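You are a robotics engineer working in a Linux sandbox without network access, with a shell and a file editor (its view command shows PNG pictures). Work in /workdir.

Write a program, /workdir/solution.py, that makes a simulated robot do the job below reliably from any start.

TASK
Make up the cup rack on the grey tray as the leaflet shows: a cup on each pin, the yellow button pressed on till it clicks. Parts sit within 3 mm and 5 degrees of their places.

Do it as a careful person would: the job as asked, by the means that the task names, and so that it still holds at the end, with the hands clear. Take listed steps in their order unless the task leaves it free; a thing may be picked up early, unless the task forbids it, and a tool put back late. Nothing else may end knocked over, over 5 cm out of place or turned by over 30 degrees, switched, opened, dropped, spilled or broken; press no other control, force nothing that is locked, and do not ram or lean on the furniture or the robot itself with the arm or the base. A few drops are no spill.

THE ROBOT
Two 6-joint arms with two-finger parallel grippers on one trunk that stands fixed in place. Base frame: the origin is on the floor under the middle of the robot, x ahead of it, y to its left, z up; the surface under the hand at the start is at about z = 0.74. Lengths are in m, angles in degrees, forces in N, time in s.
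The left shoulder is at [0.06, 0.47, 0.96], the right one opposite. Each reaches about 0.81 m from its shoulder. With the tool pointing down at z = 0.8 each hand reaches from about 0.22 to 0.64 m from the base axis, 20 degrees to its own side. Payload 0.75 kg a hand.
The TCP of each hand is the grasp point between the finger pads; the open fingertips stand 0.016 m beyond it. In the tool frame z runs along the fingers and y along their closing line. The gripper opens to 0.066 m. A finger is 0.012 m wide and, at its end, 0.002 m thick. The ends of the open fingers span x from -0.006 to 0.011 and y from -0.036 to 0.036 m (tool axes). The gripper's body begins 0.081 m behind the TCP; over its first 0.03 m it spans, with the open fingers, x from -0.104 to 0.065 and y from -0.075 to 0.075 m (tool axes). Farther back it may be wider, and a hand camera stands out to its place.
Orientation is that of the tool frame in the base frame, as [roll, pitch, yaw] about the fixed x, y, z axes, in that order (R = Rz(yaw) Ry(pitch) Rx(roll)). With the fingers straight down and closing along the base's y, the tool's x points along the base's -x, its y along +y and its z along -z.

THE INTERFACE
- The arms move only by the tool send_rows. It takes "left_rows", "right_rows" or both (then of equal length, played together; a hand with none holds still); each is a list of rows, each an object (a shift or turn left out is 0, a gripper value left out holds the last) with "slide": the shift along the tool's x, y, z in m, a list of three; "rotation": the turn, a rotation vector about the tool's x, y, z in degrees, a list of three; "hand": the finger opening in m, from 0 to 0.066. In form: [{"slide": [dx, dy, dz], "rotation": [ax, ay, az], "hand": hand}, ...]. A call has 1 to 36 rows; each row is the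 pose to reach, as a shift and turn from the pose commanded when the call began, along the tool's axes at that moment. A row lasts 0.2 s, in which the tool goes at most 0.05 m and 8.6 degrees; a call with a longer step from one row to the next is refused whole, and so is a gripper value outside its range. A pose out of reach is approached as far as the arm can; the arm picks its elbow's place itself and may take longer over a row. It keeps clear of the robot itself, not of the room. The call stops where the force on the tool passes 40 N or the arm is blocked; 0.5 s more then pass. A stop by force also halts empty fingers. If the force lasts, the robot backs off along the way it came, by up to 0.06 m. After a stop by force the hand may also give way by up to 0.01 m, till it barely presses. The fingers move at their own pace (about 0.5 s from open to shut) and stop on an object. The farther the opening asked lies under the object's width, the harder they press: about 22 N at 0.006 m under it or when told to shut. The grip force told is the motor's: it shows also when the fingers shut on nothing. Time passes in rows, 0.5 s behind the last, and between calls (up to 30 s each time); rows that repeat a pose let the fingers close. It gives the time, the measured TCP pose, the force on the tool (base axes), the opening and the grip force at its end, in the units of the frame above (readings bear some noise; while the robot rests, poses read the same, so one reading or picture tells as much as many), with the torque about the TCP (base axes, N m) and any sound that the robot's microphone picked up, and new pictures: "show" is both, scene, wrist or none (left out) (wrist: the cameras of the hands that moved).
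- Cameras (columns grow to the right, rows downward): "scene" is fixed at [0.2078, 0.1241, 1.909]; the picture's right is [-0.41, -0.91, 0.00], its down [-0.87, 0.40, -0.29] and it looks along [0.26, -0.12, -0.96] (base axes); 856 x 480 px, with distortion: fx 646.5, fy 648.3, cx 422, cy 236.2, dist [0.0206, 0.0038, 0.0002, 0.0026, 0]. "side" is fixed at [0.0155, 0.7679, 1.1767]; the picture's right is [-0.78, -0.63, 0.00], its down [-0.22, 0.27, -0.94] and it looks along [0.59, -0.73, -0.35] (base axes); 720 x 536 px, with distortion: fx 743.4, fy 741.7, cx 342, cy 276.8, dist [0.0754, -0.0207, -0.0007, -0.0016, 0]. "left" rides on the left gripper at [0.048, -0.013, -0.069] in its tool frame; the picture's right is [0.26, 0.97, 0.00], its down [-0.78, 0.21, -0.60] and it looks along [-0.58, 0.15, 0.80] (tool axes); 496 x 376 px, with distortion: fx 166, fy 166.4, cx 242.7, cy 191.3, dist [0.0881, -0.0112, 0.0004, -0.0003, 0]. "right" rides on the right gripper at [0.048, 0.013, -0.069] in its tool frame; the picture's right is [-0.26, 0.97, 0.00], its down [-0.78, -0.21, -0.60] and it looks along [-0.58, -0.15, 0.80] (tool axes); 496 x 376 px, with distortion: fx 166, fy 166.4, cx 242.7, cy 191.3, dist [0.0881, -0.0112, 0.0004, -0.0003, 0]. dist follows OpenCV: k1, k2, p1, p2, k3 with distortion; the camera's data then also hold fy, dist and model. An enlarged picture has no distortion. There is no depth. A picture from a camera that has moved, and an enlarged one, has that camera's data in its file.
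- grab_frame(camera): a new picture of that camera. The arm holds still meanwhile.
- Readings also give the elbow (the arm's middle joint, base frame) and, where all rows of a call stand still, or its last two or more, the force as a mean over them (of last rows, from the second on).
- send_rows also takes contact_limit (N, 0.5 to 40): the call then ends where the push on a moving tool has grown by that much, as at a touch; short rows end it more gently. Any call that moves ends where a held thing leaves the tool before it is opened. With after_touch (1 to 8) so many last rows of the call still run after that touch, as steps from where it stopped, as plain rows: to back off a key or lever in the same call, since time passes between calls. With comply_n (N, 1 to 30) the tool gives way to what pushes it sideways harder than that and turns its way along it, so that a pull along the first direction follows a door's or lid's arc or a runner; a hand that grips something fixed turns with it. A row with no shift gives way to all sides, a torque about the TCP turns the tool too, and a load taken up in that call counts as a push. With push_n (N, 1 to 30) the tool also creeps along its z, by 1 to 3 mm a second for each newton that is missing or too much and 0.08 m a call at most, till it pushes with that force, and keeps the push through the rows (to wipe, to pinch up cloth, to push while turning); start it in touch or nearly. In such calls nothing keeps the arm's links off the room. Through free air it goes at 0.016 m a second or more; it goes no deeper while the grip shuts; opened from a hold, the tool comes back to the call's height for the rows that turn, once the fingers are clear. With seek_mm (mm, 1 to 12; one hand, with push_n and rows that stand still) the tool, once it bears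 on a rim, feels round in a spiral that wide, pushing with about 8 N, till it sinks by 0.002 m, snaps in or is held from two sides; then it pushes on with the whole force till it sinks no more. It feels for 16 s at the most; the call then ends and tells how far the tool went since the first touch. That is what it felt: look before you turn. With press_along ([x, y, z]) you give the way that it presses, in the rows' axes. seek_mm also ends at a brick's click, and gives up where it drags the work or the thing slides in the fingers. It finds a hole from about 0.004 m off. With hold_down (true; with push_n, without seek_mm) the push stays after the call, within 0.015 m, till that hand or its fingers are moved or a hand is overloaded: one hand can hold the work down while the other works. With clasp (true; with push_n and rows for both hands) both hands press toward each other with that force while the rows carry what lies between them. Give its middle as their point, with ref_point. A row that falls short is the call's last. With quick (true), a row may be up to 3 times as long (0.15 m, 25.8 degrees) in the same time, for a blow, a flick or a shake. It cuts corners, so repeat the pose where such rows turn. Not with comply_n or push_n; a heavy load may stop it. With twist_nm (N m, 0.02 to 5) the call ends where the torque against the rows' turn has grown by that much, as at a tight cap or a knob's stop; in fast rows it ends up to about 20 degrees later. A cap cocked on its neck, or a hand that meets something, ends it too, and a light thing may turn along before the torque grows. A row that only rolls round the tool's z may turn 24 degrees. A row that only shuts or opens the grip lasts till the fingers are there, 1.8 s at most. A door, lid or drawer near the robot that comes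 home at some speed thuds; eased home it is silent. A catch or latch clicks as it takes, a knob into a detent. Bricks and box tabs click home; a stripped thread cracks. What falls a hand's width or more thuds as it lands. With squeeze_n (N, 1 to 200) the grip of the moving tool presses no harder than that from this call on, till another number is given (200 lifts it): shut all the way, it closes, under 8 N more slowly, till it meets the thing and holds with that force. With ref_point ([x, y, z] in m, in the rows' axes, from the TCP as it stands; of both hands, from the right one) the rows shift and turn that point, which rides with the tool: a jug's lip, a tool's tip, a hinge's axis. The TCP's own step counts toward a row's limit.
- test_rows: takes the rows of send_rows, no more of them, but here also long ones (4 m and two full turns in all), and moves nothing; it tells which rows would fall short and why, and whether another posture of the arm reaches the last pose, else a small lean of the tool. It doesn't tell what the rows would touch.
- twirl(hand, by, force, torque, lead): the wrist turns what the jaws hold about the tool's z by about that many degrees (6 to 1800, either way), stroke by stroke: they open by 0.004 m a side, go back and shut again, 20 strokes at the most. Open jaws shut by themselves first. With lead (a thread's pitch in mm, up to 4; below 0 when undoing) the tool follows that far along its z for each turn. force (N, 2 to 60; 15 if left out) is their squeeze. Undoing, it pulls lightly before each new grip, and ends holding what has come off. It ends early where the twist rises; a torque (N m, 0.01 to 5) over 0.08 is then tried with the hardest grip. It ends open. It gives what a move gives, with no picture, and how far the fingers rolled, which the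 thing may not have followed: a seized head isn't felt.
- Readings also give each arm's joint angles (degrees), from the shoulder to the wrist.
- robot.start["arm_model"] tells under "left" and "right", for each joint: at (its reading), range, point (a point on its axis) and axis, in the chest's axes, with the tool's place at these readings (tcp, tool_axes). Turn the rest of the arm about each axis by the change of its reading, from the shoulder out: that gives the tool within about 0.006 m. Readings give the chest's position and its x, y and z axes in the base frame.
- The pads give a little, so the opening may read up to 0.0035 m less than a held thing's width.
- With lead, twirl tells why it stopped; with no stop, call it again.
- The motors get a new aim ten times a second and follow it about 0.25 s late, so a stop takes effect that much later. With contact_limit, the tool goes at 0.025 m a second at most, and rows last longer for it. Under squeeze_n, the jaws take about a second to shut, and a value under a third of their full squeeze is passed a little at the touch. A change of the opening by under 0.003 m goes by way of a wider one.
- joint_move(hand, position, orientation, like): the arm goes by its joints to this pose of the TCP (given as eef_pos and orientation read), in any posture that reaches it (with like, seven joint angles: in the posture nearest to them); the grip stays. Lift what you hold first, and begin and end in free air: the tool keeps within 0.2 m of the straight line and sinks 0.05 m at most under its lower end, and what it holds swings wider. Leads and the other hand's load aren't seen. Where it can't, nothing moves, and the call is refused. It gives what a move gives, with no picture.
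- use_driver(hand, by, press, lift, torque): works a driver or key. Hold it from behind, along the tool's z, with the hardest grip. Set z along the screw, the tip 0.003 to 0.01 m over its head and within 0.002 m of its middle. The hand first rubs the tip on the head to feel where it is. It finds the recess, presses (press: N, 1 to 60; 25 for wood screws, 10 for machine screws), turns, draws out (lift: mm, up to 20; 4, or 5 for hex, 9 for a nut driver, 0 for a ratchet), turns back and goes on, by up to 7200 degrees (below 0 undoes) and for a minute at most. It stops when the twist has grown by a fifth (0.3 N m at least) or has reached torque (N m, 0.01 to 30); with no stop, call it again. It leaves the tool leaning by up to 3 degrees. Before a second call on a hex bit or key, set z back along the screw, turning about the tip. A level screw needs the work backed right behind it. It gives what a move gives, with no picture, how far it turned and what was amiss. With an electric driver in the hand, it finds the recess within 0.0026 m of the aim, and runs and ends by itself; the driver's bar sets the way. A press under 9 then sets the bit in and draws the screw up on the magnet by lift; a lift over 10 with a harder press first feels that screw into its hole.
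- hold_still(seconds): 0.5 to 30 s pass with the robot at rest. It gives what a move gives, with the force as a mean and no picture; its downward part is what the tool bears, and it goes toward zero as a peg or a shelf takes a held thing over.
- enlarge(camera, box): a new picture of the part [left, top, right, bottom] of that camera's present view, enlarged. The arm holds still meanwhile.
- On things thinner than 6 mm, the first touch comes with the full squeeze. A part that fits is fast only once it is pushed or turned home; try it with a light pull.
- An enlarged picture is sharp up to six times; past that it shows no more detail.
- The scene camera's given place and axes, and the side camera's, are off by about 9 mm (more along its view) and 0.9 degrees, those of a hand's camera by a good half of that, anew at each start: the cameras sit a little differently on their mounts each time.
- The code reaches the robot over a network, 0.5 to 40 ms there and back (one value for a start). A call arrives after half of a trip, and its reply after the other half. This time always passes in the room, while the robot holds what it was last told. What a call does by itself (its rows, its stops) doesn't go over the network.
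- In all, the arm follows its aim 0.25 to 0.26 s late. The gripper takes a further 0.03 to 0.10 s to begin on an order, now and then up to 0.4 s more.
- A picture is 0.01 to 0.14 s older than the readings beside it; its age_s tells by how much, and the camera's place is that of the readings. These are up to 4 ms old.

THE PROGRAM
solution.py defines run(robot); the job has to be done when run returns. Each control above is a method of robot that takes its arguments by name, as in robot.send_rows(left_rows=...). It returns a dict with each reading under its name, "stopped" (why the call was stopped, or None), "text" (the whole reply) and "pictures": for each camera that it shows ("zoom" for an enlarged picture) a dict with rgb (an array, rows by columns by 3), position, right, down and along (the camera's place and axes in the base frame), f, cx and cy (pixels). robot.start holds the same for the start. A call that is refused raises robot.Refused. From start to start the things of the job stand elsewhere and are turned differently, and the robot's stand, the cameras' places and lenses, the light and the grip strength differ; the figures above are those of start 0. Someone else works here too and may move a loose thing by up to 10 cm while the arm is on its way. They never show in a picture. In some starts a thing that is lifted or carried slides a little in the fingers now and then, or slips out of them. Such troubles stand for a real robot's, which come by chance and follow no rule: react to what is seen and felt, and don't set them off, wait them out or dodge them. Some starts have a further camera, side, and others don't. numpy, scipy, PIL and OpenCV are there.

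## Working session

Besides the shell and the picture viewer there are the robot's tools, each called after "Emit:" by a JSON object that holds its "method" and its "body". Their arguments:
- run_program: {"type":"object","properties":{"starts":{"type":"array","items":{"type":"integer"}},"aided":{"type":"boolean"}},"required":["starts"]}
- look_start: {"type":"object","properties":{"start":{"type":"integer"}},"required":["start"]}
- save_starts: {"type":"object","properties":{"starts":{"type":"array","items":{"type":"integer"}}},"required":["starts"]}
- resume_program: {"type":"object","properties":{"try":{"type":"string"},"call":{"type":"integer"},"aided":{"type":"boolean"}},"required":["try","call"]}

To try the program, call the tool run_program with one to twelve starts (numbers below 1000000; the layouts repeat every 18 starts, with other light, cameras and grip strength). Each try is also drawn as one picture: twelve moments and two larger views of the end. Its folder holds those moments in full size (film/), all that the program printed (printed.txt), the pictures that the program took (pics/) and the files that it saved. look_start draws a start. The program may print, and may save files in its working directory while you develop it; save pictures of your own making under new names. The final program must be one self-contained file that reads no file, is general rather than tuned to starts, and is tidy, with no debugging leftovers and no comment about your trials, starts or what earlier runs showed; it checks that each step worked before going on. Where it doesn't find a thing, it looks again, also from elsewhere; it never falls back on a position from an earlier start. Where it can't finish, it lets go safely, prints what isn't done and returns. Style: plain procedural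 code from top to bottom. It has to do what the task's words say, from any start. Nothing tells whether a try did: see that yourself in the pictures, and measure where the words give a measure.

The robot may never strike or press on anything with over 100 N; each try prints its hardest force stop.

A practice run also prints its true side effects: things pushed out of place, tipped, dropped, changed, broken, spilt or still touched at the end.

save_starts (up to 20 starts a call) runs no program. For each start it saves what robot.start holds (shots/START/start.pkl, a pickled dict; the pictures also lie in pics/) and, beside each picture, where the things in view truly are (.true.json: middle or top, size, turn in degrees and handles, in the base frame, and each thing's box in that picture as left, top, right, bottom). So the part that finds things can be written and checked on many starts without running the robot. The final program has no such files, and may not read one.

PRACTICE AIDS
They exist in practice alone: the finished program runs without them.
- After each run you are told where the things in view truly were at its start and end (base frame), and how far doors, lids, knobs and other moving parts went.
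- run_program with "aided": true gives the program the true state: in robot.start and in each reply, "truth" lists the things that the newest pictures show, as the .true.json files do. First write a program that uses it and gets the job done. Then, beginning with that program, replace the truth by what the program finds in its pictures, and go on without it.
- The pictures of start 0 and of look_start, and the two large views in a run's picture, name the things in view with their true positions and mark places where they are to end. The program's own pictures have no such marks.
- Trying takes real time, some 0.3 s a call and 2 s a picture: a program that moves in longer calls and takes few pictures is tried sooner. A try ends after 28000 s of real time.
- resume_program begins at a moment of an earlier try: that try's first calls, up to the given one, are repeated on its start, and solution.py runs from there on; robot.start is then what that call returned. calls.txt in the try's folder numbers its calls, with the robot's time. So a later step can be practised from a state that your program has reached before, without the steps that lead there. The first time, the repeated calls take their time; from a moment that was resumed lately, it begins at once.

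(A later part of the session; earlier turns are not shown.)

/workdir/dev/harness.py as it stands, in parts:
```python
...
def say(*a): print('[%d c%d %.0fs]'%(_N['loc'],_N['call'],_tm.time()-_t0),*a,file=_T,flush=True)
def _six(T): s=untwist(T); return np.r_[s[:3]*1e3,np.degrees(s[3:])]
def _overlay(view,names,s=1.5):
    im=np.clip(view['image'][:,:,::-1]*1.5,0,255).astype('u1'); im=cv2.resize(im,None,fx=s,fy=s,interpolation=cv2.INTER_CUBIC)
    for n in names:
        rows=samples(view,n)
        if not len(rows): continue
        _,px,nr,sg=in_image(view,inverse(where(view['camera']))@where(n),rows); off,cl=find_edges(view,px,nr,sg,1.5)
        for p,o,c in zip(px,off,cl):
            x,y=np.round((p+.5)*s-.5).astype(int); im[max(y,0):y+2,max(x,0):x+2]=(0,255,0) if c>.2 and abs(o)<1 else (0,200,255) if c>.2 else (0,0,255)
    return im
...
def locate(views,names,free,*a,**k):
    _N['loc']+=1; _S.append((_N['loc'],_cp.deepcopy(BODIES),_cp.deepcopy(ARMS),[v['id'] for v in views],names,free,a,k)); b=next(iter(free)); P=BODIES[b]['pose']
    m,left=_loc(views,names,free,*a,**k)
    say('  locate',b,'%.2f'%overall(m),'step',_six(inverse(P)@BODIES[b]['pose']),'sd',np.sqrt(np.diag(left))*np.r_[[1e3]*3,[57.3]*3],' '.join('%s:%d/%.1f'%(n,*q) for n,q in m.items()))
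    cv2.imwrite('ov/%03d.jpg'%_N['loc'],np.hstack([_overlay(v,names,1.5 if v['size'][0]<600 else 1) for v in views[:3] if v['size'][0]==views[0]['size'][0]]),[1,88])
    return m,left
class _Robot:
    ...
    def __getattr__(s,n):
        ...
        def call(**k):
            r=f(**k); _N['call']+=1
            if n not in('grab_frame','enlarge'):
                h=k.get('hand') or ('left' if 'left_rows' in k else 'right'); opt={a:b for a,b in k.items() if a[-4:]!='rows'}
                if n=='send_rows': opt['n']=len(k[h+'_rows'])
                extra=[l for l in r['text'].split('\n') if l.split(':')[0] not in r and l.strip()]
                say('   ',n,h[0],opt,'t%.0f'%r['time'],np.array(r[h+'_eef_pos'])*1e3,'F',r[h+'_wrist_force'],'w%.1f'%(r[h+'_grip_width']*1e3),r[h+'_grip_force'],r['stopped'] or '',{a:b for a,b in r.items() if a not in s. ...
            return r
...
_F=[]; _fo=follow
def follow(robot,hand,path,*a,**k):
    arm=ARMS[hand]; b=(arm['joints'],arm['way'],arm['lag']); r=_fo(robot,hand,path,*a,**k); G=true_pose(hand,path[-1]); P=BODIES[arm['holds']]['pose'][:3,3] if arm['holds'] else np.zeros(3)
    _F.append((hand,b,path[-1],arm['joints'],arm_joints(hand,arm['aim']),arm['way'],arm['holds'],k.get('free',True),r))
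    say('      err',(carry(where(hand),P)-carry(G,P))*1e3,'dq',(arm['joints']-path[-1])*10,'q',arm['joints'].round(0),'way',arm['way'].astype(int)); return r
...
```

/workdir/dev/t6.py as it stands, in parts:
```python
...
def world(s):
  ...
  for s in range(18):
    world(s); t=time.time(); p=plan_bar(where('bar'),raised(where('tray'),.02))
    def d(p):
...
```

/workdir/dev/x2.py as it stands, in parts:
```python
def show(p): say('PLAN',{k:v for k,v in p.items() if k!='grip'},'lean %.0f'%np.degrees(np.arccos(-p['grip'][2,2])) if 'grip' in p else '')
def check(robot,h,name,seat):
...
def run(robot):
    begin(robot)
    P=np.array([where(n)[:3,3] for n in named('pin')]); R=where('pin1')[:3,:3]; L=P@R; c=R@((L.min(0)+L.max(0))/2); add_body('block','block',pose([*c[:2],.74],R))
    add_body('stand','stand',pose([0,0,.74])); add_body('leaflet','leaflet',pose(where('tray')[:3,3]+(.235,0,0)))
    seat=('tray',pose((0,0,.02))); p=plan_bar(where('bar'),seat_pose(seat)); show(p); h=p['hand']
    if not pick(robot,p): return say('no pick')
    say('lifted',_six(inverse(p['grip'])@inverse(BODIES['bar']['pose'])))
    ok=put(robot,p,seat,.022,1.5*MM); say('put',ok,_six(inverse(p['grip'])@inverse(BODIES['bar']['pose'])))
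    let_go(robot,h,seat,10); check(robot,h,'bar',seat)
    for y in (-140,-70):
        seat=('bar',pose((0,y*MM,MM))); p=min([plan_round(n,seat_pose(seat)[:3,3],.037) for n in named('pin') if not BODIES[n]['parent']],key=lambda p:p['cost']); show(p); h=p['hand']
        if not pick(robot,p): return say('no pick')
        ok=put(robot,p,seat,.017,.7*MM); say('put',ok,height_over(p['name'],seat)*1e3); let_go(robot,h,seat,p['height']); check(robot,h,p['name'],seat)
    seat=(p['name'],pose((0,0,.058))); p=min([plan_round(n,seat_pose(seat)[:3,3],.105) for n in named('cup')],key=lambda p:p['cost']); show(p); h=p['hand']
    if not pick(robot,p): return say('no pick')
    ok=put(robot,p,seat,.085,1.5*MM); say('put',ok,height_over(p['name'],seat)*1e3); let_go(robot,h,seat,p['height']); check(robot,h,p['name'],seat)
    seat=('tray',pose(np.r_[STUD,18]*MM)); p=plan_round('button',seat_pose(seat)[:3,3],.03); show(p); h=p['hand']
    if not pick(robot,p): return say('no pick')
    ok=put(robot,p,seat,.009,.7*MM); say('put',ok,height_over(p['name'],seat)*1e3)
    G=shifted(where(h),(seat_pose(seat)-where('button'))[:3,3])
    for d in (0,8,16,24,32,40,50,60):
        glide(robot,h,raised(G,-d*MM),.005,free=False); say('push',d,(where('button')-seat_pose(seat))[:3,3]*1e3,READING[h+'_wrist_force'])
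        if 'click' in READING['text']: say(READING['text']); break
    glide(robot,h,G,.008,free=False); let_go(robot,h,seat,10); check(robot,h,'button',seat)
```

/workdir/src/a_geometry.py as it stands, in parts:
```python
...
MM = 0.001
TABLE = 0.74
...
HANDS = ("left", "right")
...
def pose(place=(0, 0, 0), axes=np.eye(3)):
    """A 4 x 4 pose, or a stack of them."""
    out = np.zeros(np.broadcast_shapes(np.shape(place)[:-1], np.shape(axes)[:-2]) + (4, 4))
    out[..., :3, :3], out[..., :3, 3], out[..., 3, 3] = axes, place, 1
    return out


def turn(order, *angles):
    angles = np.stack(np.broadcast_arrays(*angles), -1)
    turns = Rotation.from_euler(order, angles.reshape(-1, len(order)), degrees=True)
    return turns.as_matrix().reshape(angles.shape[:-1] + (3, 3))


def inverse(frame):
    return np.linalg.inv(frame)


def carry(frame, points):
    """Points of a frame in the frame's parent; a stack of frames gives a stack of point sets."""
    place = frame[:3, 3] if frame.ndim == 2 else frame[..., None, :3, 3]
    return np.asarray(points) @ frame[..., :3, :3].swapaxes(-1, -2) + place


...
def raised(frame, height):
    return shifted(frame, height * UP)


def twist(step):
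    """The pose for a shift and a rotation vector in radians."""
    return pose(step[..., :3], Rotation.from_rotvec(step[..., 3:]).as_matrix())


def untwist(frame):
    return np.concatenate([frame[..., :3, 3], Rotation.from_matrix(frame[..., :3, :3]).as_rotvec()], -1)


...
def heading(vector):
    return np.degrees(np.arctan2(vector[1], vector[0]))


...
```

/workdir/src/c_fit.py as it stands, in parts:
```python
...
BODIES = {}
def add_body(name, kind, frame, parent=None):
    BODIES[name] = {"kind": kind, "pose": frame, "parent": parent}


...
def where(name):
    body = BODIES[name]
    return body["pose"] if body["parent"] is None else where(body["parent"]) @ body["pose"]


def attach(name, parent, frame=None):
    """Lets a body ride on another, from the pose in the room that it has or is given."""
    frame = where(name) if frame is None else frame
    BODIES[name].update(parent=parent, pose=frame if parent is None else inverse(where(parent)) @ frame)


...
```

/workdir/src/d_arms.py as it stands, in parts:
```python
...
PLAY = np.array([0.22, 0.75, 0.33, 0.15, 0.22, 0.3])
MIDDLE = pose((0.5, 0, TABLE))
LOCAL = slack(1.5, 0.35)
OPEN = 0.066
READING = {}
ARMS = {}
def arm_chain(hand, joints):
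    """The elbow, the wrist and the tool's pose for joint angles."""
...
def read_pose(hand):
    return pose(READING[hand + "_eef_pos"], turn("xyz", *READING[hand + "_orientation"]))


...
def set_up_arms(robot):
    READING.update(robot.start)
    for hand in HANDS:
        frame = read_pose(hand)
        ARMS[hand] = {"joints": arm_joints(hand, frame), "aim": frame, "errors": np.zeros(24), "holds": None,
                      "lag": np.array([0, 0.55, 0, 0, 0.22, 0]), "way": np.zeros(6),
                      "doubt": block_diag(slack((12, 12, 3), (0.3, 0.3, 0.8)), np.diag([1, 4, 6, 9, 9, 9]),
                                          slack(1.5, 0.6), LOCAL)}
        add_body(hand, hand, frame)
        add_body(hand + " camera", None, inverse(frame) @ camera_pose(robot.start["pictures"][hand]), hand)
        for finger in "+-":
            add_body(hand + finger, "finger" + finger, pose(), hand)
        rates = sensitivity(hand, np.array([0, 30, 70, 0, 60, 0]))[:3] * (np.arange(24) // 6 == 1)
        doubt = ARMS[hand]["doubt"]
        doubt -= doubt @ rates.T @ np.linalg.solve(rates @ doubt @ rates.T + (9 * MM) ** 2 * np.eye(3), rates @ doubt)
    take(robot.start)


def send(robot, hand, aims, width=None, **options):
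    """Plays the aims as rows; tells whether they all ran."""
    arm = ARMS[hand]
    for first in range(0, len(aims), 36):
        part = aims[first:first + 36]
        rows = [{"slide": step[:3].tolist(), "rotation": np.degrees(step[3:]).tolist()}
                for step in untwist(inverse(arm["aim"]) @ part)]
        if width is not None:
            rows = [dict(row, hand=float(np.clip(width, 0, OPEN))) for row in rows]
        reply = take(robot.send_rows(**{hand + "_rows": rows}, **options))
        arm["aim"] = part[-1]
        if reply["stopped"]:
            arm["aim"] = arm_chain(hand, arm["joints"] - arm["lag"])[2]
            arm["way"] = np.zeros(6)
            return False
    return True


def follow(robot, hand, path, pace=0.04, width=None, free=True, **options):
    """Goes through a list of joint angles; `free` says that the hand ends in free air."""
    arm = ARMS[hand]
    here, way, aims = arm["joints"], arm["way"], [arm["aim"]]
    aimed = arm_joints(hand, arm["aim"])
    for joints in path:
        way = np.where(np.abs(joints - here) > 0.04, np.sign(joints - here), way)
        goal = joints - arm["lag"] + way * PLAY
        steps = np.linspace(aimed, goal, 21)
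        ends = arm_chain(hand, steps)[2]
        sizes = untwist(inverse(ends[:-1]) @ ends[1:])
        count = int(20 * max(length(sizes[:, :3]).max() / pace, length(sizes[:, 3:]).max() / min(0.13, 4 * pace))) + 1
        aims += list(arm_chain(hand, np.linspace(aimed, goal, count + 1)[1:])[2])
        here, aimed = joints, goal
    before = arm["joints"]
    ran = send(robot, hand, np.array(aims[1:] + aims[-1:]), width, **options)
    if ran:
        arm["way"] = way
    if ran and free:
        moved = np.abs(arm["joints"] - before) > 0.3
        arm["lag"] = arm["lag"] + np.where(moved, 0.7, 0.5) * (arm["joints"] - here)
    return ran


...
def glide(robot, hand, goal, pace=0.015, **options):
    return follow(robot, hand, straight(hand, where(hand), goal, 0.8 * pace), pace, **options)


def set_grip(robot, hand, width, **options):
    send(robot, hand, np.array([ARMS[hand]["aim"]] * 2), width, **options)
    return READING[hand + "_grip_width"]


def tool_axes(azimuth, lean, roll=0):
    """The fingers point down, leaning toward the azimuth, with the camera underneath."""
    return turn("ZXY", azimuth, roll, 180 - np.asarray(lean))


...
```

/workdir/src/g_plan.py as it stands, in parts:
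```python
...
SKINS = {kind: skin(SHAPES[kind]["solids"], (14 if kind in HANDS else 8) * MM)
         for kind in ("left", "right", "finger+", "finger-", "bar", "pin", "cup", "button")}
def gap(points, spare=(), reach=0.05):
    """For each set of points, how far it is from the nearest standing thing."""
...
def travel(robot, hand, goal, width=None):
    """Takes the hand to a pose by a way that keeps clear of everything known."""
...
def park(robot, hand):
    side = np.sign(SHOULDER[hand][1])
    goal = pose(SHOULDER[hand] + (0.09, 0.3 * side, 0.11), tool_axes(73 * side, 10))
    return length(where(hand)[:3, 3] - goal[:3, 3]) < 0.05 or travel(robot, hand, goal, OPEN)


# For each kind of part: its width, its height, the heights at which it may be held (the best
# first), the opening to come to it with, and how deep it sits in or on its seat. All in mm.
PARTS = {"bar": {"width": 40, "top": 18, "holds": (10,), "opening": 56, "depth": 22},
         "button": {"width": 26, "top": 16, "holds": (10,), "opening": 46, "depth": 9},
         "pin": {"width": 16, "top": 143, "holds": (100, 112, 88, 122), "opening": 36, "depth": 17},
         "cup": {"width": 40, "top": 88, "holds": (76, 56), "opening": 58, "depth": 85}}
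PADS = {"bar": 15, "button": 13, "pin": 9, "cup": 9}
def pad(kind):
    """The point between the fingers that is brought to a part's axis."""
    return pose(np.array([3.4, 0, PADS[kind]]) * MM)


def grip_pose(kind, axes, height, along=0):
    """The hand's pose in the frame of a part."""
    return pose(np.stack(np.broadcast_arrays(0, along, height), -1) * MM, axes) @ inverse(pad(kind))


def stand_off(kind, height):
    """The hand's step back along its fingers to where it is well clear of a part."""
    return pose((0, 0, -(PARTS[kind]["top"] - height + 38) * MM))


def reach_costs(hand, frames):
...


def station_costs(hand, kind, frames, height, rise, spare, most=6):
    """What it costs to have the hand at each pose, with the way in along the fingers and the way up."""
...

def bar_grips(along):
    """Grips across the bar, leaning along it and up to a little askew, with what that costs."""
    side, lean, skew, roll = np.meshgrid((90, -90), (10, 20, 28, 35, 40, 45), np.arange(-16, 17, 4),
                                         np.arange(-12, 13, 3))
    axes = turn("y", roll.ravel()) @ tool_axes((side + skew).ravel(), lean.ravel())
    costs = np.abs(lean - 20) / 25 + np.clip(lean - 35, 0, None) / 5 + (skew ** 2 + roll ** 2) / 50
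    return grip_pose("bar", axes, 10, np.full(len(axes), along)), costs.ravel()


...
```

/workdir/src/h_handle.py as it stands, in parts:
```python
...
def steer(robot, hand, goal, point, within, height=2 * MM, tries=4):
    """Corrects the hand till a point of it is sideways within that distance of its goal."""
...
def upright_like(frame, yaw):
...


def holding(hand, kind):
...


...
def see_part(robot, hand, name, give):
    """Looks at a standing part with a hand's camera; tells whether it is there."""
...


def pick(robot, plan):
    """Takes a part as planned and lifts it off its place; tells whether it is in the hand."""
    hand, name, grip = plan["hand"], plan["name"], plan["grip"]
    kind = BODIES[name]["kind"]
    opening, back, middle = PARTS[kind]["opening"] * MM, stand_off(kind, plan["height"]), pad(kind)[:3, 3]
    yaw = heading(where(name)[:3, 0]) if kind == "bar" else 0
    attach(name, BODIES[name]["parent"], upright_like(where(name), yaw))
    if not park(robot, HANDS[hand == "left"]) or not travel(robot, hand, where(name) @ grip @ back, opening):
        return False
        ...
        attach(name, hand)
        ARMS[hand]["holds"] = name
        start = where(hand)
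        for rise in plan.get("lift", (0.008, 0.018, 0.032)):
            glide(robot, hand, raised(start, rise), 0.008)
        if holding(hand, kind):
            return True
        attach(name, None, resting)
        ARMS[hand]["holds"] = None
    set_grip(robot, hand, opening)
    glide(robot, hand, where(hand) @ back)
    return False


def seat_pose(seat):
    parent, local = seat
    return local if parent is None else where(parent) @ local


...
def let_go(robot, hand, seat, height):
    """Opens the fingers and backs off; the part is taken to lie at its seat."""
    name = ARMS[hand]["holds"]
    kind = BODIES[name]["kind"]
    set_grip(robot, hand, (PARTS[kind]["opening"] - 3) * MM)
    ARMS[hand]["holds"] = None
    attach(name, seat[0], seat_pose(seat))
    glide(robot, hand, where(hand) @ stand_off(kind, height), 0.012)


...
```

```bash
cd /workdir; python3 - <<'E'
s=open('src/d_arms.py').read()
s=s.replace("MIDDLE = pose(","GIVE = np.array([1.3, 0.42, 0.25, 1.5, 1.0, 3.0])\nMIDDLE = pose(")
s=s.replace('''"holds": None,
''','''"holds": None, "bears": 0,
''')
s=s.replace('''            arm["aim"] = arm_chain(hand, arm["joints"] - arm["lag"])[2]
''','''            arm["aim"] = read_pose(hand)
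''')
s=s.replace('''def follow(robot''','''def sag(hand, joints):
    """How far the joints give way under the weight that the hand is to bear; below zero it presses down."""
    heights = arm_chain(hand, joints + 0.01 * np.eye(7, 6))[2][:, 2, 3]
    return GIVE * ARMS[hand]["bears"] * (heights[6] - heights[:6]) / np.radians(0.01)


def follow(robot''')
s=s.replace("goal = joints - arm[\"lag\"] + way * PLAY","goal = joints - arm[\"lag\"] + way * PLAY - sag(hand, joints)")
open('src/d_arms.py','w').write(s)

s=open('src/g_plan.py').read()
s=s.replace('''"opening": 56, "depth": 22}''','''"opening": 56, "weight": 6.5}''').replace('"depth": 9}','"weight": 0}').replace('"depth": 17}','"weight": 0.6}').replace('"depth": 85}','"weight": 0.3}')
s=s.replace("first), the opening to come to it with, and how deep it sits in or on its seat. All in mm.","first) and the opening to come to it with, all in mm, and its weight in N.")
a=s.index('def bar_grips')
s=s[:a]+'''def bar_grips():
    """Grips across the bar's middle, leaning along it and a little askew, with what that costs."""
    side, lean, skew, roll = np.meshgrid((90, -90), (10, 20, 28, 35, 40, 45), (-4, 0, 4), np.arange(-12, 13, 4))
    axes = turn("y", roll.ravel()) @ tool_axes((side + skew).ravel(), lean.ravel())
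    costs = np.abs(lean - 20) / 25 + np.clip(lean - 35, 0, None) / 5 + skew ** 2 / 16 + roll ** 2 / 50
    return grip_pose("bar", axes, np.full(len(axes), 10)), costs.ravel()


def bar_hooks():
    """Poses in which the corners of the open fingertips stand in two of the bar's holes."""
    side, lean, along = (values.ravel() for values in np.meshgrid((0, 180), (15, 22, 28, 34, 40), (-105, -35, 35, 105)))
    frames = pose(np.c_[0 * along, along, 0 * along + 14] * MM, tool_axes(side, lean)) @ pose((-8.3 * MM, 0, -16 * MM))
    return frames, np.abs(lean - 22) / 25 + np.abs(along) / 70


def plan_bar(origin, goal, grips, costs, rise, most=12):
    """The cheapest of some grips for one hand to have on the bar at both poses."""
    before = dict(BODIES["bar"])
    best = {"cost": np.inf}
    for hand in HANDS:
        rough = costs + reach_costs(hand, origin @ grips) + reach_costs(hand, goal @ grips)
        chosen = np.argsort(rough)[:most]
        total = costs[chosen]
        for frame in (origin, goal) if np.isfinite(rough.min()) else ():
            attach("bar", None, frame)
            total = total + station_costs(hand, "bar", frame @ grips[chosen], 10, rise, ["bar"], most)
        if np.isfinite(rough.min()) and total.min() < best["cost"]:
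            best = {"cost": total.min(), "hand": hand, "name": "bar", "height": 10,
                    "grip": grips[chosen[total.argmin()]], "turn": 0}
    BODIES["bar"].update(before)
    return best


def plan_slide(goal, limit):
    """Where to slide the bar, and how, so that it can be taken to its goal for less than the limit."""
    origin = where("bar")
    x, y, yaw = (values.ravel() for values in np.meshgrid(np.arange(-0.12, 0.05, 0.008), np.arange(-0.15, 0.16, 0.025),
                                                         np.arange(-16, 17, 4)))
    steps = np.c_[x, y, np.zeros((len(x), 3)), np.radians(yaw)]
    ways = origin @ twist(np.linspace(0.25, 1, 4)[:, None, None] * steps)
    outline = SKINS["bar"][(np.abs(SKINS["bar"][:, 2] - 0.012) < 0.004)][::2]
    room = gap(carry(ways, outline), ["bar"])
    free = (room.min(0) > min(gap(carry(origin, outline)[None], ["bar"])[0] - MM, 9 * MM)) & (room[-1] > 11 * MM)
    ends, toll = ways[-1, free], (8 * np.hypot(x, y) + np.abs(yaw) / 16 + 3 * np.exp(-room[-1] / 0.008))[free]
    grips, costs = bar_grips()
    rough = toll + np.min([(reach_costs(hand, ends[:, None] @ grips) + reach_costs(hand, goal @ grips) + costs).min(1)
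                           for hand in HANDS], 0)
    best = {"cost": limit}
    for k in np.argsort(rough)[:25]:
        cost = toll[k] + plan_bar(ends[k], goal, grips, costs, 0.035)["cost"] if rough[k] < best["cost"] else np.inf
        if cost < best["cost"]:
            plan = plan_bar(origin, ends[k], *bar_hooks(), 0)
            if np.isfinite(plan["cost"]):
                best = dict(plan, cost=cost, end=ends[k])
    return best


'''
open('src/g_plan.py','w').write(s)

s=open('src/h_handle.py').read()
a=s.index('def pick('); b=s.index('def seat_pose')
s=s[:a]+'''def approach(robot, plan, opening):
    """Brings the open hand to its planned pose on a part, looking twice; tells whether the part is there."""
    hand, name, grip = plan["hand"], plan["name"], plan["grip"]
    kind = BODIES[name]["kind"]
    back, middle = stand_off(kind, plan["height"]), pad(kind)[:3, 3]
    attach(name, BODIES[name]["parent"], upright_like(where(name), heading(where(name)[:3, 0]) * (kind == "bar")))
    if not park(robot, HANDS[hand == "left"]) or not travel(robot, hand, where(name) @ grip @ back, opening):
        return False
    if not see_part(robot, hand, name, 4):
        return False
    steer(robot, hand, where(name) @ grip @ twist(0.8 * untwist(back)), middle, 3 * MM, 4 * MM)
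    glide(robot, hand, where(name) @ grip @ pose((0, 0, -11 * MM)))
    if not see_part(robot, hand, name, 1.5):
        glide(robot, hand, where(hand) @ back)
        return False
    steer(robot, hand, where(name) @ grip @ pose((0, 0, -6 * MM * ("end" in plan))), middle, 1.3 * MM, 1.5 * MM)
    return True


def pick(robot, plan):
    """Takes a part as planned and lifts it off its place; tells whether it is in the hand."""
    hand, name = plan["hand"], plan["name"]
    kind = BODIES[name]["kind"]
    if not approach(robot, plan, PARTS[kind]["opening"] * MM):
        return False
    resting = where(name)
    set_grip(robot, hand, 0)
    if holding(hand, kind):
        attach(name, hand)
        ARMS[hand].update(holds=name, bears=PARTS[kind]["weight"])
        start = where(hand)
        for rise in (0.006, 0.016, 0.032):
            glide(robot, hand, raised(start, rise), 0.008)
        if holding(hand, kind):
            return True
        attach(name, None, resting)
        ARMS[hand].update(holds=None, bears=0)
    set_grip(robot, hand, PARTS[kind]["opening"] * MM)
    glide(robot, hand, where(hand) @ stand_off(kind, plan["height"]))
    return False


def slide_bar(robot, plan):
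    """Draws the bar over the table with the fingertips in two of its holes."""
    hand = plan["hand"]
    if not approach(robot, plan, OPEN):
        return False
    glide(robot, hand, where("bar") @ plan["grip"], 0.005, free=False)
    ARMS[hand]["bears"] = -4
    glide(robot, hand, where("bar") @ plan["grip"], 0.005, free=False)
    attach("bar", hand)
    glide(robot, hand, plan["end"] @ plan["grip"], 0.008, free=False)
    attach("bar", None, pose((*where("bar")[:2, 3], TABLE), turn("z", heading(where("bar")[:3, 0]))))
    ARMS[hand]["bears"] = 0
    glide(robot, hand, raised(where(hand), 0.015), 0.008, free=False)
    glide(robot, hand, where(hand) @ pose((0, 0, -0.035)))
    return see_part(robot, hand, "bar", 8)


'''+s[b:]
s=s.replace('''    ARMS[hand]["holds"] = None
    attach(name, seat[0]''','''    ARMS[hand].update(holds=None, bears=0)
    attach(name, seat[0]''')
s=s.replace('''    set_grip(robot, hand, (PARTS[kind]["opening"] - 3) * MM)
''','''    if kind == "bar":
        ARMS[hand]["bears"] = 0
        glide(robot, hand, where(hand), 0.008, free=False)
    set_grip(robot, hand, (PARTS[kind]["opening"] - 3) * MM)
''')
open('src/h_handle.py','w').write(s)
s=open('dev/harness.py').read()
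s=s.replace("im=cv2.resize(im,None,fx=s,fy=s,interpolation=cv2.INTER_CUBIC)","im=cv2.resize(im,None,fx=s,fy=s,interpolation=cv2.INTER_CUBIC); im=cv2.copyMakeBorder(im,0,max(0,570-len(im)),0,0,0)[:570]").replace(" if v['size'][0]==views[0]['size'][0]]","]").replace("k.get('free',True),r))","k.get('free',True),r,arm['bears'],READING[hand+'_wrist_force']))").replace("and 'allow a turn' not in a}","and 'allow a turn' not in a and 'stop' not in a}")
open('dev/harness.py','w').write(s)
s=open('dev/x2.py').read()
s=s.replace("add_body('block','block',pose([*c[:2],.74],R))","add_body('block','block',pose([*c[:2],.74],R@turn('z',90*(np.ptp(L[:,0])>np.ptp(L[:,1])))))")
s=s.replace("p=plan_bar(where('bar'),seat_pose(seat)); show(p); h=p['hand']","""p=plan_bar(where('bar'),seat_pose(seat),*bar_grips(),.035); show(p)
    if p['cost']>4.5:
        q=plan_slide(seat_pose(seat),p['cost']-1.5)
        if 'end' in q:
            show(q); say('slid',slide_bar(robot,q),_six(inverse(q['end'])@where('bar'))); p=plan_bar(where('bar'),seat_pose(seat),*bar_grips(),.035); show(p)
    h=p['hand']""").replace("if k!='grip'}","if k not in('grip','end')}")
open('dev/x2.py','w').write(s)
s=open('dev/t6.py').read()
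s=s.replace("add_body('block','block',pose([*c[:2],.74],R))","add_body('block','block',pose([*c[:2],.74],R@turn('z',90*(np.ptp(L[:,0])>np.ptp(L[:,1])))))")
s=s[:s.index("    world(s); t=")]+'''    world(s); t=time.time(); G=raised(where('tray'),.02); p=plan_bar(where('bar'),G,*bar_grips(),.035)
    def d(p):
        if 'grip' not in p: return 'none'
        z=p['grip'][:3,2]; y=p['grip'][:3,1]
        return '%s cost %.1f lean %.0f misalign %.0f'%(p['hand'],p['cost'],np.degrees(np.arccos(-z[2])),np.degrees(np.arccos(abs(y[0]))))
    out='centre: '+d(p)
    if p['cost']>4.5:
        q=plan_slide(G,p['cost']-1.5); out+=' | slide '+d(q)
        if 'end' in q: e=untwist(inverse(where('bar'))@q['end']); out+=' hook y %.0f by %s %.0f then '%(q['grip'][1,3]*1e3,e[:2]*1e3,np.degrees(e[5]))+d(plan_bar(q['end'],G,*bar_grips(),.035))
    print(s,where('bar')[:2,3],out,'%.1fs'%(time.time()-t))
'''
open('dev/t6.py','w').write(s)
E
cd dev; python3 t6.py
```

```text
Traceback (most recent call last):
  File "/workdir/dev/t6.py", line 24, in <module>
    q=plan_slide(G,p['cost']-1.5); out+=' | slide '+d(q)
  File "/workdir/src/g_plan.py", line 218, in plan_slide
    ways = origin @ twist(np.linspace(0.25, 1, 4)[:, None, None] * steps)
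                    ~~~~~^^^^^^^^^^^^^^^^^^^^^^^^^^^^^^^^^^^^^^^^^^^^^^^^
  File "/workdir/src/a_geometry.py", line 54, in twist
    return pose(step[..., :3], Rotation.from_rotvec(step[..., 3:]).as_matrix())
                               ~~~~~~~~~~~~~~~~~~~~^^^^^^^^^^^^^^^
  File "scipy/spatial/transform/_rotation.pyx", line 1280, in scipy.spatial.transform._rotation.Rotation.from_rotvec
ValueError: Expected `rot_vec` to have shape (3,) or (N, 3), got (4, 2574, 3)
```

```bash
cd /workdir && ls -la . src dev && wc -l src/*.py dev/*.py && cat src/a_geometry.py src/b_shapes.py
```

```text
.:
total 96
drwxr-xr-x  8 agent agent  4096 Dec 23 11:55 .
drwxr-xr-x 22 root  root   4096 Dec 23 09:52 ..
drwxr-xr-x  2 agent agent  4096 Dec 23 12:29 dev
drwxr-xr-x  2 agent agent  4096 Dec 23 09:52 pics
drwxr-xr-x 11 agent agent  4096 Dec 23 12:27 runs
drwxr-xr-x 20 agent agent  4096 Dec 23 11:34 shots
-rw-r--r--  1 agent agent 61996 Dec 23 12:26 solution.py
drwxr-xr-x  2 agent agent  4096 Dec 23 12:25 src
drwxr-xr-x  3 agent agent  4096 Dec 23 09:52 start0

dev:
total 15036
drwxr-xr-x 2 agent agent     4096 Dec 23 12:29 .
drwxr-xr-x 8 agent agent     4096 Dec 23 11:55 ..
-rw-r--r-- 1 agent agent  2177854 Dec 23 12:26 a.png
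-rw-r--r-- 1 agent agent  1154275 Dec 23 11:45 b.png
-rw-r--r-- 1 agent agent     2767 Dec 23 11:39 ba.py
-rw-r--r-- 1 agent agent      383 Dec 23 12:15 build.py
-rw-r--r-- 1 agent agent      974 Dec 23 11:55 dbg.py
-rw-r--r-- 1 agent agent     2880 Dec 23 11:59 explib.py
-rw-r--r-- 1 agent agent     3584 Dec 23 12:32 harness.py
-rw-r--r-- 1 agent agent      622 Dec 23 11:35 mont.py
-rw-r--r-- 1 agent agent      620 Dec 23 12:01 plot.py
-rw-r--r-- 1 agent agent     1581 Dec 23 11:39 prof.py
-rw-r--r-- 1 agent agent     1709 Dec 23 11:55 t1.py
-rw-r--r-- 1 agent agent    43581 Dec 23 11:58 t2.pkl
-rw-r--r-- 1 agent agent     1234 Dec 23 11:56 t2.py
-rw-r--r-- 1 agent agent     1935 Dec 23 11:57 t3.py
-rw-r--r-- 1 agent agent     3009 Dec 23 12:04 t4.py
-rw-r--r-- 1 agent agent     1548 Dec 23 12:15 t5.py
-rw-r--r-- 1 agent agent     1928 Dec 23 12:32 t6.py
-rw-r--r-- 1 agent agent      492 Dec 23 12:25 t7.py
-rw-r--r-- 1 agent agent     1390 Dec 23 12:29 t8.py
-rw-r--r-- 1 agent agent     2671 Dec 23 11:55 w0.pkl
-rw-r--r-- 1 agent agent     1515 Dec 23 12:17 x1.py
-rw-r--r-- 1 agent agent     2823 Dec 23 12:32 x2.py
-rw-r--r-- 1 agent agent     1141 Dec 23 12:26 xlib.py
-rw-r--r-- 1 agent agent 11924126 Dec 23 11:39 z0.pkl

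src:
total 76
drwxr-xr-x 2 agent agent  4096 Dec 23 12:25 .
drwxr-xr-x 8 agent agent  4096 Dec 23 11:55 ..
-rw-r--r-- 1 agent agent  2257 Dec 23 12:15 a_geometry.py
-rw-r--r-- 1 agent agent  8129 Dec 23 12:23 b_shapes.py
-rw-r--r-- 1 agent agent 16103 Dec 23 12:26 c_fit.py
-rw-r--r-- 1 agent agent  9059 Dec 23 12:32 d_arms.py
-rw-r--r-- 1 agent agent  2523 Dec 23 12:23 e_look.py
-rw-r--r-- 1 agent agent 12758 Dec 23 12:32 g_plan.py
-rw-r--r-- 1 agent agent  7412 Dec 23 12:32 h_handle.py
   80 src/a_geometry.py
  161 src/b_shapes.py
  317 src/c_fit.py
  201 src/d_arms.py
   52 src/e_look.py
  235 src/g_plan.py
  174 src/h_handle.py
   30 dev/ba.py
    6 dev/build.py
   18 dev/dbg.py
   45 dev/explib.py
   51 dev/harness.py
   12 dev/mont.py
   10 dev/plot.py
   24 dev/prof.py
   25 dev/t1.py
   21 dev/t2.py
   32 dev/t3.py
   46 dev/t4.py
   22 dev/t5.py
   26 dev/t6.py
    9 dev/t7.py
   23 dev/t8.py
   16 dev/x1.py
   32 dev/x2.py
   16 dev/xlib.py
 1684 total
"""Makes up the cup rack: bar into the tray, button onto its stud, five pins, five cups.

Every part is found by fitting the edges of its shape to the pictures. Lengths are in metres
and angles in degrees, but the shapes of the parts are written down in millimetres.
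"""
import cv2
import numpy as np
from scipy.linalg import block_diag
from scipy.spatial import ConvexHull
from scipy.spatial.transform import Rotation

MM = 0.001
TABLE = 0.74
UP = np.array([0.0, 0.0, 1.0])
HANDS = ("left", "right")
RANDOM = np.random.default_rng(0)


# ---------------------------------------------------------------- poses

def pose(place=(0, 0, 0), axes=np.eye(3)):
    """A 4 x 4 pose, or a stack of them."""
    out = np.zeros(np.broadcast_shapes(np.shape(place)[:-1], np.shape(axes)[:-2]) + (4, 4))
    out[..., :3, :3], out[..., :3, 3], out[..., 3, 3] = axes, place, 1
    return out


def turn(order, *angles):
    angles = np.stack(np.broadcast_arrays(*angles), -1)
    turns = Rotation.from_euler(order, angles.reshape(-1, len(order)), degrees=True)
    return turns.as_matrix().reshape(angles.shape[:-1] + (3, 3))


def inverse(frame):
    return np.linalg.inv(frame)


def carry(frame, points):
    """Points of a frame in the frame's parent; a stack of frames gives a stack of point sets."""
    place = frame[:3, 3] if frame.ndim == 2 else frame[..., None, :3, 3]
    return np.asarray(points) @ frame[..., :3, :3].swapaxes(-1, -2) + place


def shifted(frame, shift):
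    return pose(frame[..., :3, 3] + shift, frame[..., :3, :3])


def raised(frame, height):
    return shifted(frame, height * UP)


def twist(step):
    """The pose for a shift and a rotation vector in radians."""
    return pose(step[..., :3], Rotation.from_rotvec(step[..., 3:]).as_matrix())


def untwist(frame):
    return np.concatenate([frame[..., :3, 3], Rotation.from_matrix(frame[..., :3, :3]).as_rotvec()], -1)


def length(vectors):
    return np.linalg.norm(vectors, axis=-1)


def unit(vectors):
    return vectors / (length(vectors)[..., None] + 1e-12)


def tilt(frame):
    return np.degrees(np.arccos(np.clip(frame[2, 2], -1, 1)))


def heading(vector):
    return np.degrees(np.arctan2(vector[1], vector[0]))


def wrapped(angle):
    return (angle + 180) % 360 - 180


# ---------------------------------------------------------------- shapes
# A shape has solids (convex, they hide things and are kept clear of) and edges. A row of the
# edges holds: point, direction, the normals of the two faces that meet there, the direction
# of the brighter side (zero where that depends on the light), weight and sample spacing.

def solid(corners):
    corners = np.asarray(corners, float) * MM
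    hull = ConvexHull(corners)
    middle = (corners.min(0) + corners.max(0)) / 2
    return {"planes": np.unique(hull.equations.round(6), axis=0), "corners": corners[hull.vertices],
            "middle": middle, "radius": length(corners - middle).max()}


def box(xs, ys, zs):
    return solid([(x, y, z) for x in xs for y in ys for z in zs])


def ring(count):
    angles = (np.arange(count) + 0.5) * 2 * np.pi / count
    return np.c_[np.cos(angles), np.sin(angles), np.zeros(count)]


def drum(*profile):
    return solid(np.vstack([radius * ring(16) + z * UP for radius, z in profile]))


def edge_rows(points, *columns):
    count = len(points)
    return np.hstack([points] + [np.broadcast_to(column, (count, np.shape(column)[-1])) for column in columns])


def line(start, end, face, other=None, bright=(0, 0, 0), weight=1.0, spacing=3.0):
    start, end = np.array(start, float), np.array(end, float)
    count = max(2, round(length(end - start) / spacing))
    points = start + (np.arange(count)[:, None] + 0.5) / count * (end - start)
    return edge_rows(points * MM, unit(end - start), face, face if other is None else other, bright,
                     [weight], [length(end - start) / count * MM])


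def circle(middle, radius, face=(0, 1), other=(0, 1), bright=(0, 0), weight=1.0, count=32):
    """A level circle; the faces and the brighter side are given as (outward, upward)."""
    out = ring(count)
    return edge_rows((np.array(middle) + radius * out) * MM, np.cross(UP, out),
                     *[unit(a * out + b * UP) for a, b in (face, other, bright)],
                     [weight], [2 * np.pi * radius / count * MM])


def block_edges(half_x, half_y, height, contrast, foot_weight):
    rows = []
    for normal, along, reach, half in (((1, 0, 0), (0, 1, 0), half_x, half_y), ((0, 1, 0), (1, 0, 0), half_y, half_x)):
        for sign in (1, -1):
            out, run = sign * np.array(normal), half * np.array(along)
            top = out * reach + height * UP
            rows.append(line(top - run, top + run, UP, out, bright=-out if contrast > 0 else (0, 0, 0)))
            rows.append(line(out * reach - run, out * reach + run, out, bright=-contrast * (out - UP),
                             weight=foot_weight))
    for x in (1, -1):
        for y in (1, -1):
            rows.append(line((x * half_x, y * half_y, 0), (x * half_x, y * half_y, height), (x, 0, 0), (0, y, 0),
                             weight=0.5))
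    return rows


def shape(solids, edges, flanks=(), contrast=0):
    """Flanks are the (radius, z, radius, z) of round faces, whose outlines depend on the view."""
    edges = np.vstack(list(edges) + [np.zeros((0, 17))])
    return {"solids": solids, "edges": edges[edges[:, 15] > 0], "flanks": flanks, "contrast": contrast}


def tray_shape():
    solids = [box((-65, 65), (-185, 185), (0, 15.6))]
    edges = block_edges(64.5, 184.5, 15.5, 1, 0)
    edges = [rows * np.r_[np.ones(15), 0.5, 1] for rows in edges]
    label = [(-60, -80, 16.3), (-44, -80, 16.3), (-44, 20, 16.3), (-60, 20, 16.3)]
    for start, end in zip(label, label[1:] + label[:1]):
        edges.append(line(start, end, UP, bright=np.cross(UP, unit(np.subtract(end, start))), spacing=2))
    for y in (1, -1):
        solids.append(box((-26, 26), (y * 100, y * 176), (16, 20)))
        solids.append(solid([(x, y * b, z) for x in (-26, 26)
                             for b, z in ((176, 16), (176, 42), (174, 42), (171, 38), (171, 16))]))
        edges.append(line((-26, y * 176, 42), (26, y * 176, 42), UP, (0, y, 0), spacing=2))
        for x in (1, -1):
            solids.append(solid([(x * a, y * b, z) for b in (100, 171)
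                                 for a, z in ((26, 16), (26, 42), (24, 42), (21, 38), (21, 16))]))
            edges.append(line((x * 26, y * 100, 42), (x * 26, y * 171, 42), UP, (x, 0, 0), spacing=2))
            edges.append(line((x * 21, y * 100, 38), (x * 21, y * 171, 38), (-x, 0, 0), bright=UP, weight=0.5))
            for b in (100, 176):
                edges.append(line((x * 26, y * b, 17), (x * 26, y * b, 41), (x, 0, 0), (0, y * np.sign(b - 150), 0),
                                  spacing=2))
            edges.append(circle((x * 52.5, y * 172.5, 16.8), 1.7, bright=(1, 0), weight=2, count=8))
    edges.append(circle((*STUD, 18), 9, weight=0.5))
    return shape(solids, edges)


def bar_shape():
    holes = [circle((0, y, 18), 6.4, bright=(1, 0)) for y in HOLES]
    return shape([box((-20, 20), (-170, 170), (0, 18))], block_edges(20, 170, 18, -1, 0.15) + holes)


def block_shape():
    return shape([box((-50, 50), (-82, 82), (0, 30))], block_edges(50, 82, 30, 1, 0.15))


def pin_shape():
    solids = [drum((6, 0), (6, 54)), drum((12.5, 17), (12.5, 23), (11.5, 24)), drum((15, 54), (15, 58)),
              drum((8, 58), (8, 131), (7, 139), (4.8, 143))]
    edges = [circle((0, 0, 131), 8, (1, 0), (1, 0), (0, -1), weight=2),
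             circle((0, 0, 143), 4.8, (0, 1), (1, 0.55), count=16),
             circle((0, 0, 58), 15, (0, 1), (1, 0), count=48), circle((0, 0, 54), 15, (1, 0), (0, -1), count=48),
             circle((0, 0, 17), 12.5, (1, 0), (0, -1), count=40)]
    flanks = [(8, 60, 8, 130), (8, 131, 7, 139), (7, 139, 4.8, 143), (6, 26, 6, 46), (12.5, 17, 12.5, 23),
              (15, 54, 15, 58)]
    return shape(solids, edges, flanks)


def cup_shape():
    bands = [(20.1, 68.5, 19.9, 88), (21, 50, 20.6, 61), (21.7, 32.5, 21.4, 43), (22.9, 4, 22.6, 25)]
    solids = [drum((19.8, 88), (22.5, 4), (21, 0))]
    edges = [circle((0, 0, 88), 19.9, (0, 1), (1, 0), (-1, 1), count=48),
             circle((0, 0, 88), 9.9, bright=(1, 0), count=24)]
    return shape(solids, edges, bands, contrast=1)


def button_shape():
    return shape([drum((13, 0), (13, 14), (11.5, 16))],
                 [circle((0, 0, 0), 13, (1, 0), (1, 0), count=40), circle((0, 0, 15.5), 12.3, (0, 1), (1, 1), count=40)],
                 [(13, 0, 13, 14)])


def leaflet_shape():
    corners = [(0, -210, 0), (0, 210, 0), (150, 210, 266), (150, -210, 266)]
    return shape([solid(corners + [(200, -210, 0), (200, 210, 0)])],
                 [line(start, end, (-0.87, 0, 0.5), spacing=8) for start, end in zip(corners, corners[1:] + corners[:1])])


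def finger_shape(side):
    """One finger in the tool's axes, with the plane of its pad at y = 0."""
    def section(back, front, inner, outer, z):
        return [(x, side * y, z) for x in (back, front) for y in (inner, outer)]
    knuckle = section(-22.4, 23.2, 6.2, 27.7, -50)
    edges = [line((8.3, side * 2.8, 16), (17.8, side * 18.8, -26), (1, 0, 0), bright=(0, side, 0), spacing=1),
             line((-1.5, side * 0.9, 16), (-15, side * 4.3, -26), (0, -side, 0), bright=(-1, 0, 0), spacing=1),
             line((-1.5, side * 0.9, 16), (8.3, side * 0.9, 16), (0, -side, 0), bright=UP, spacing=0.5)]
    return shape([solid(section(-1.5, 8.3, 0.9, 2.8, 16) + knuckle), solid(knuckle + section(-22, 22, 8, 30, -80))],
                 edges)


def palm_shape(side):
    return shape([box((-21, 21), (-78, 78), (-110, -79)), box((-32, 32), (-78, 78), (-112, -102)),
                  box((-42, 22), (-25, 25), (-215, -110)), box((-125, -40), (-30, 30), (-152, -103)),
                  box((20, 68), (-13 * side - 13, -13 * side + 13), (-101, -75))], [])


HOLES = (-140, -70, 0, 70, 140)
STUD = (-46.2, 105)
SHAPES = {"tray": tray_shape(), "bar": bar_shape(), "block": block_shape(), "pin": pin_shape(),
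          "cup": cup_shape(), "button": button_shape(), "finger+": finger_shape(1), "finger-": finger_shape(-1),
          "left": palm_shape(1), "right": palm_shape(-1), "leaflet": leaflet_shape(),
          "stand": shape([box((-300, 180), (-620, 620), (0, 100))], [])}
```

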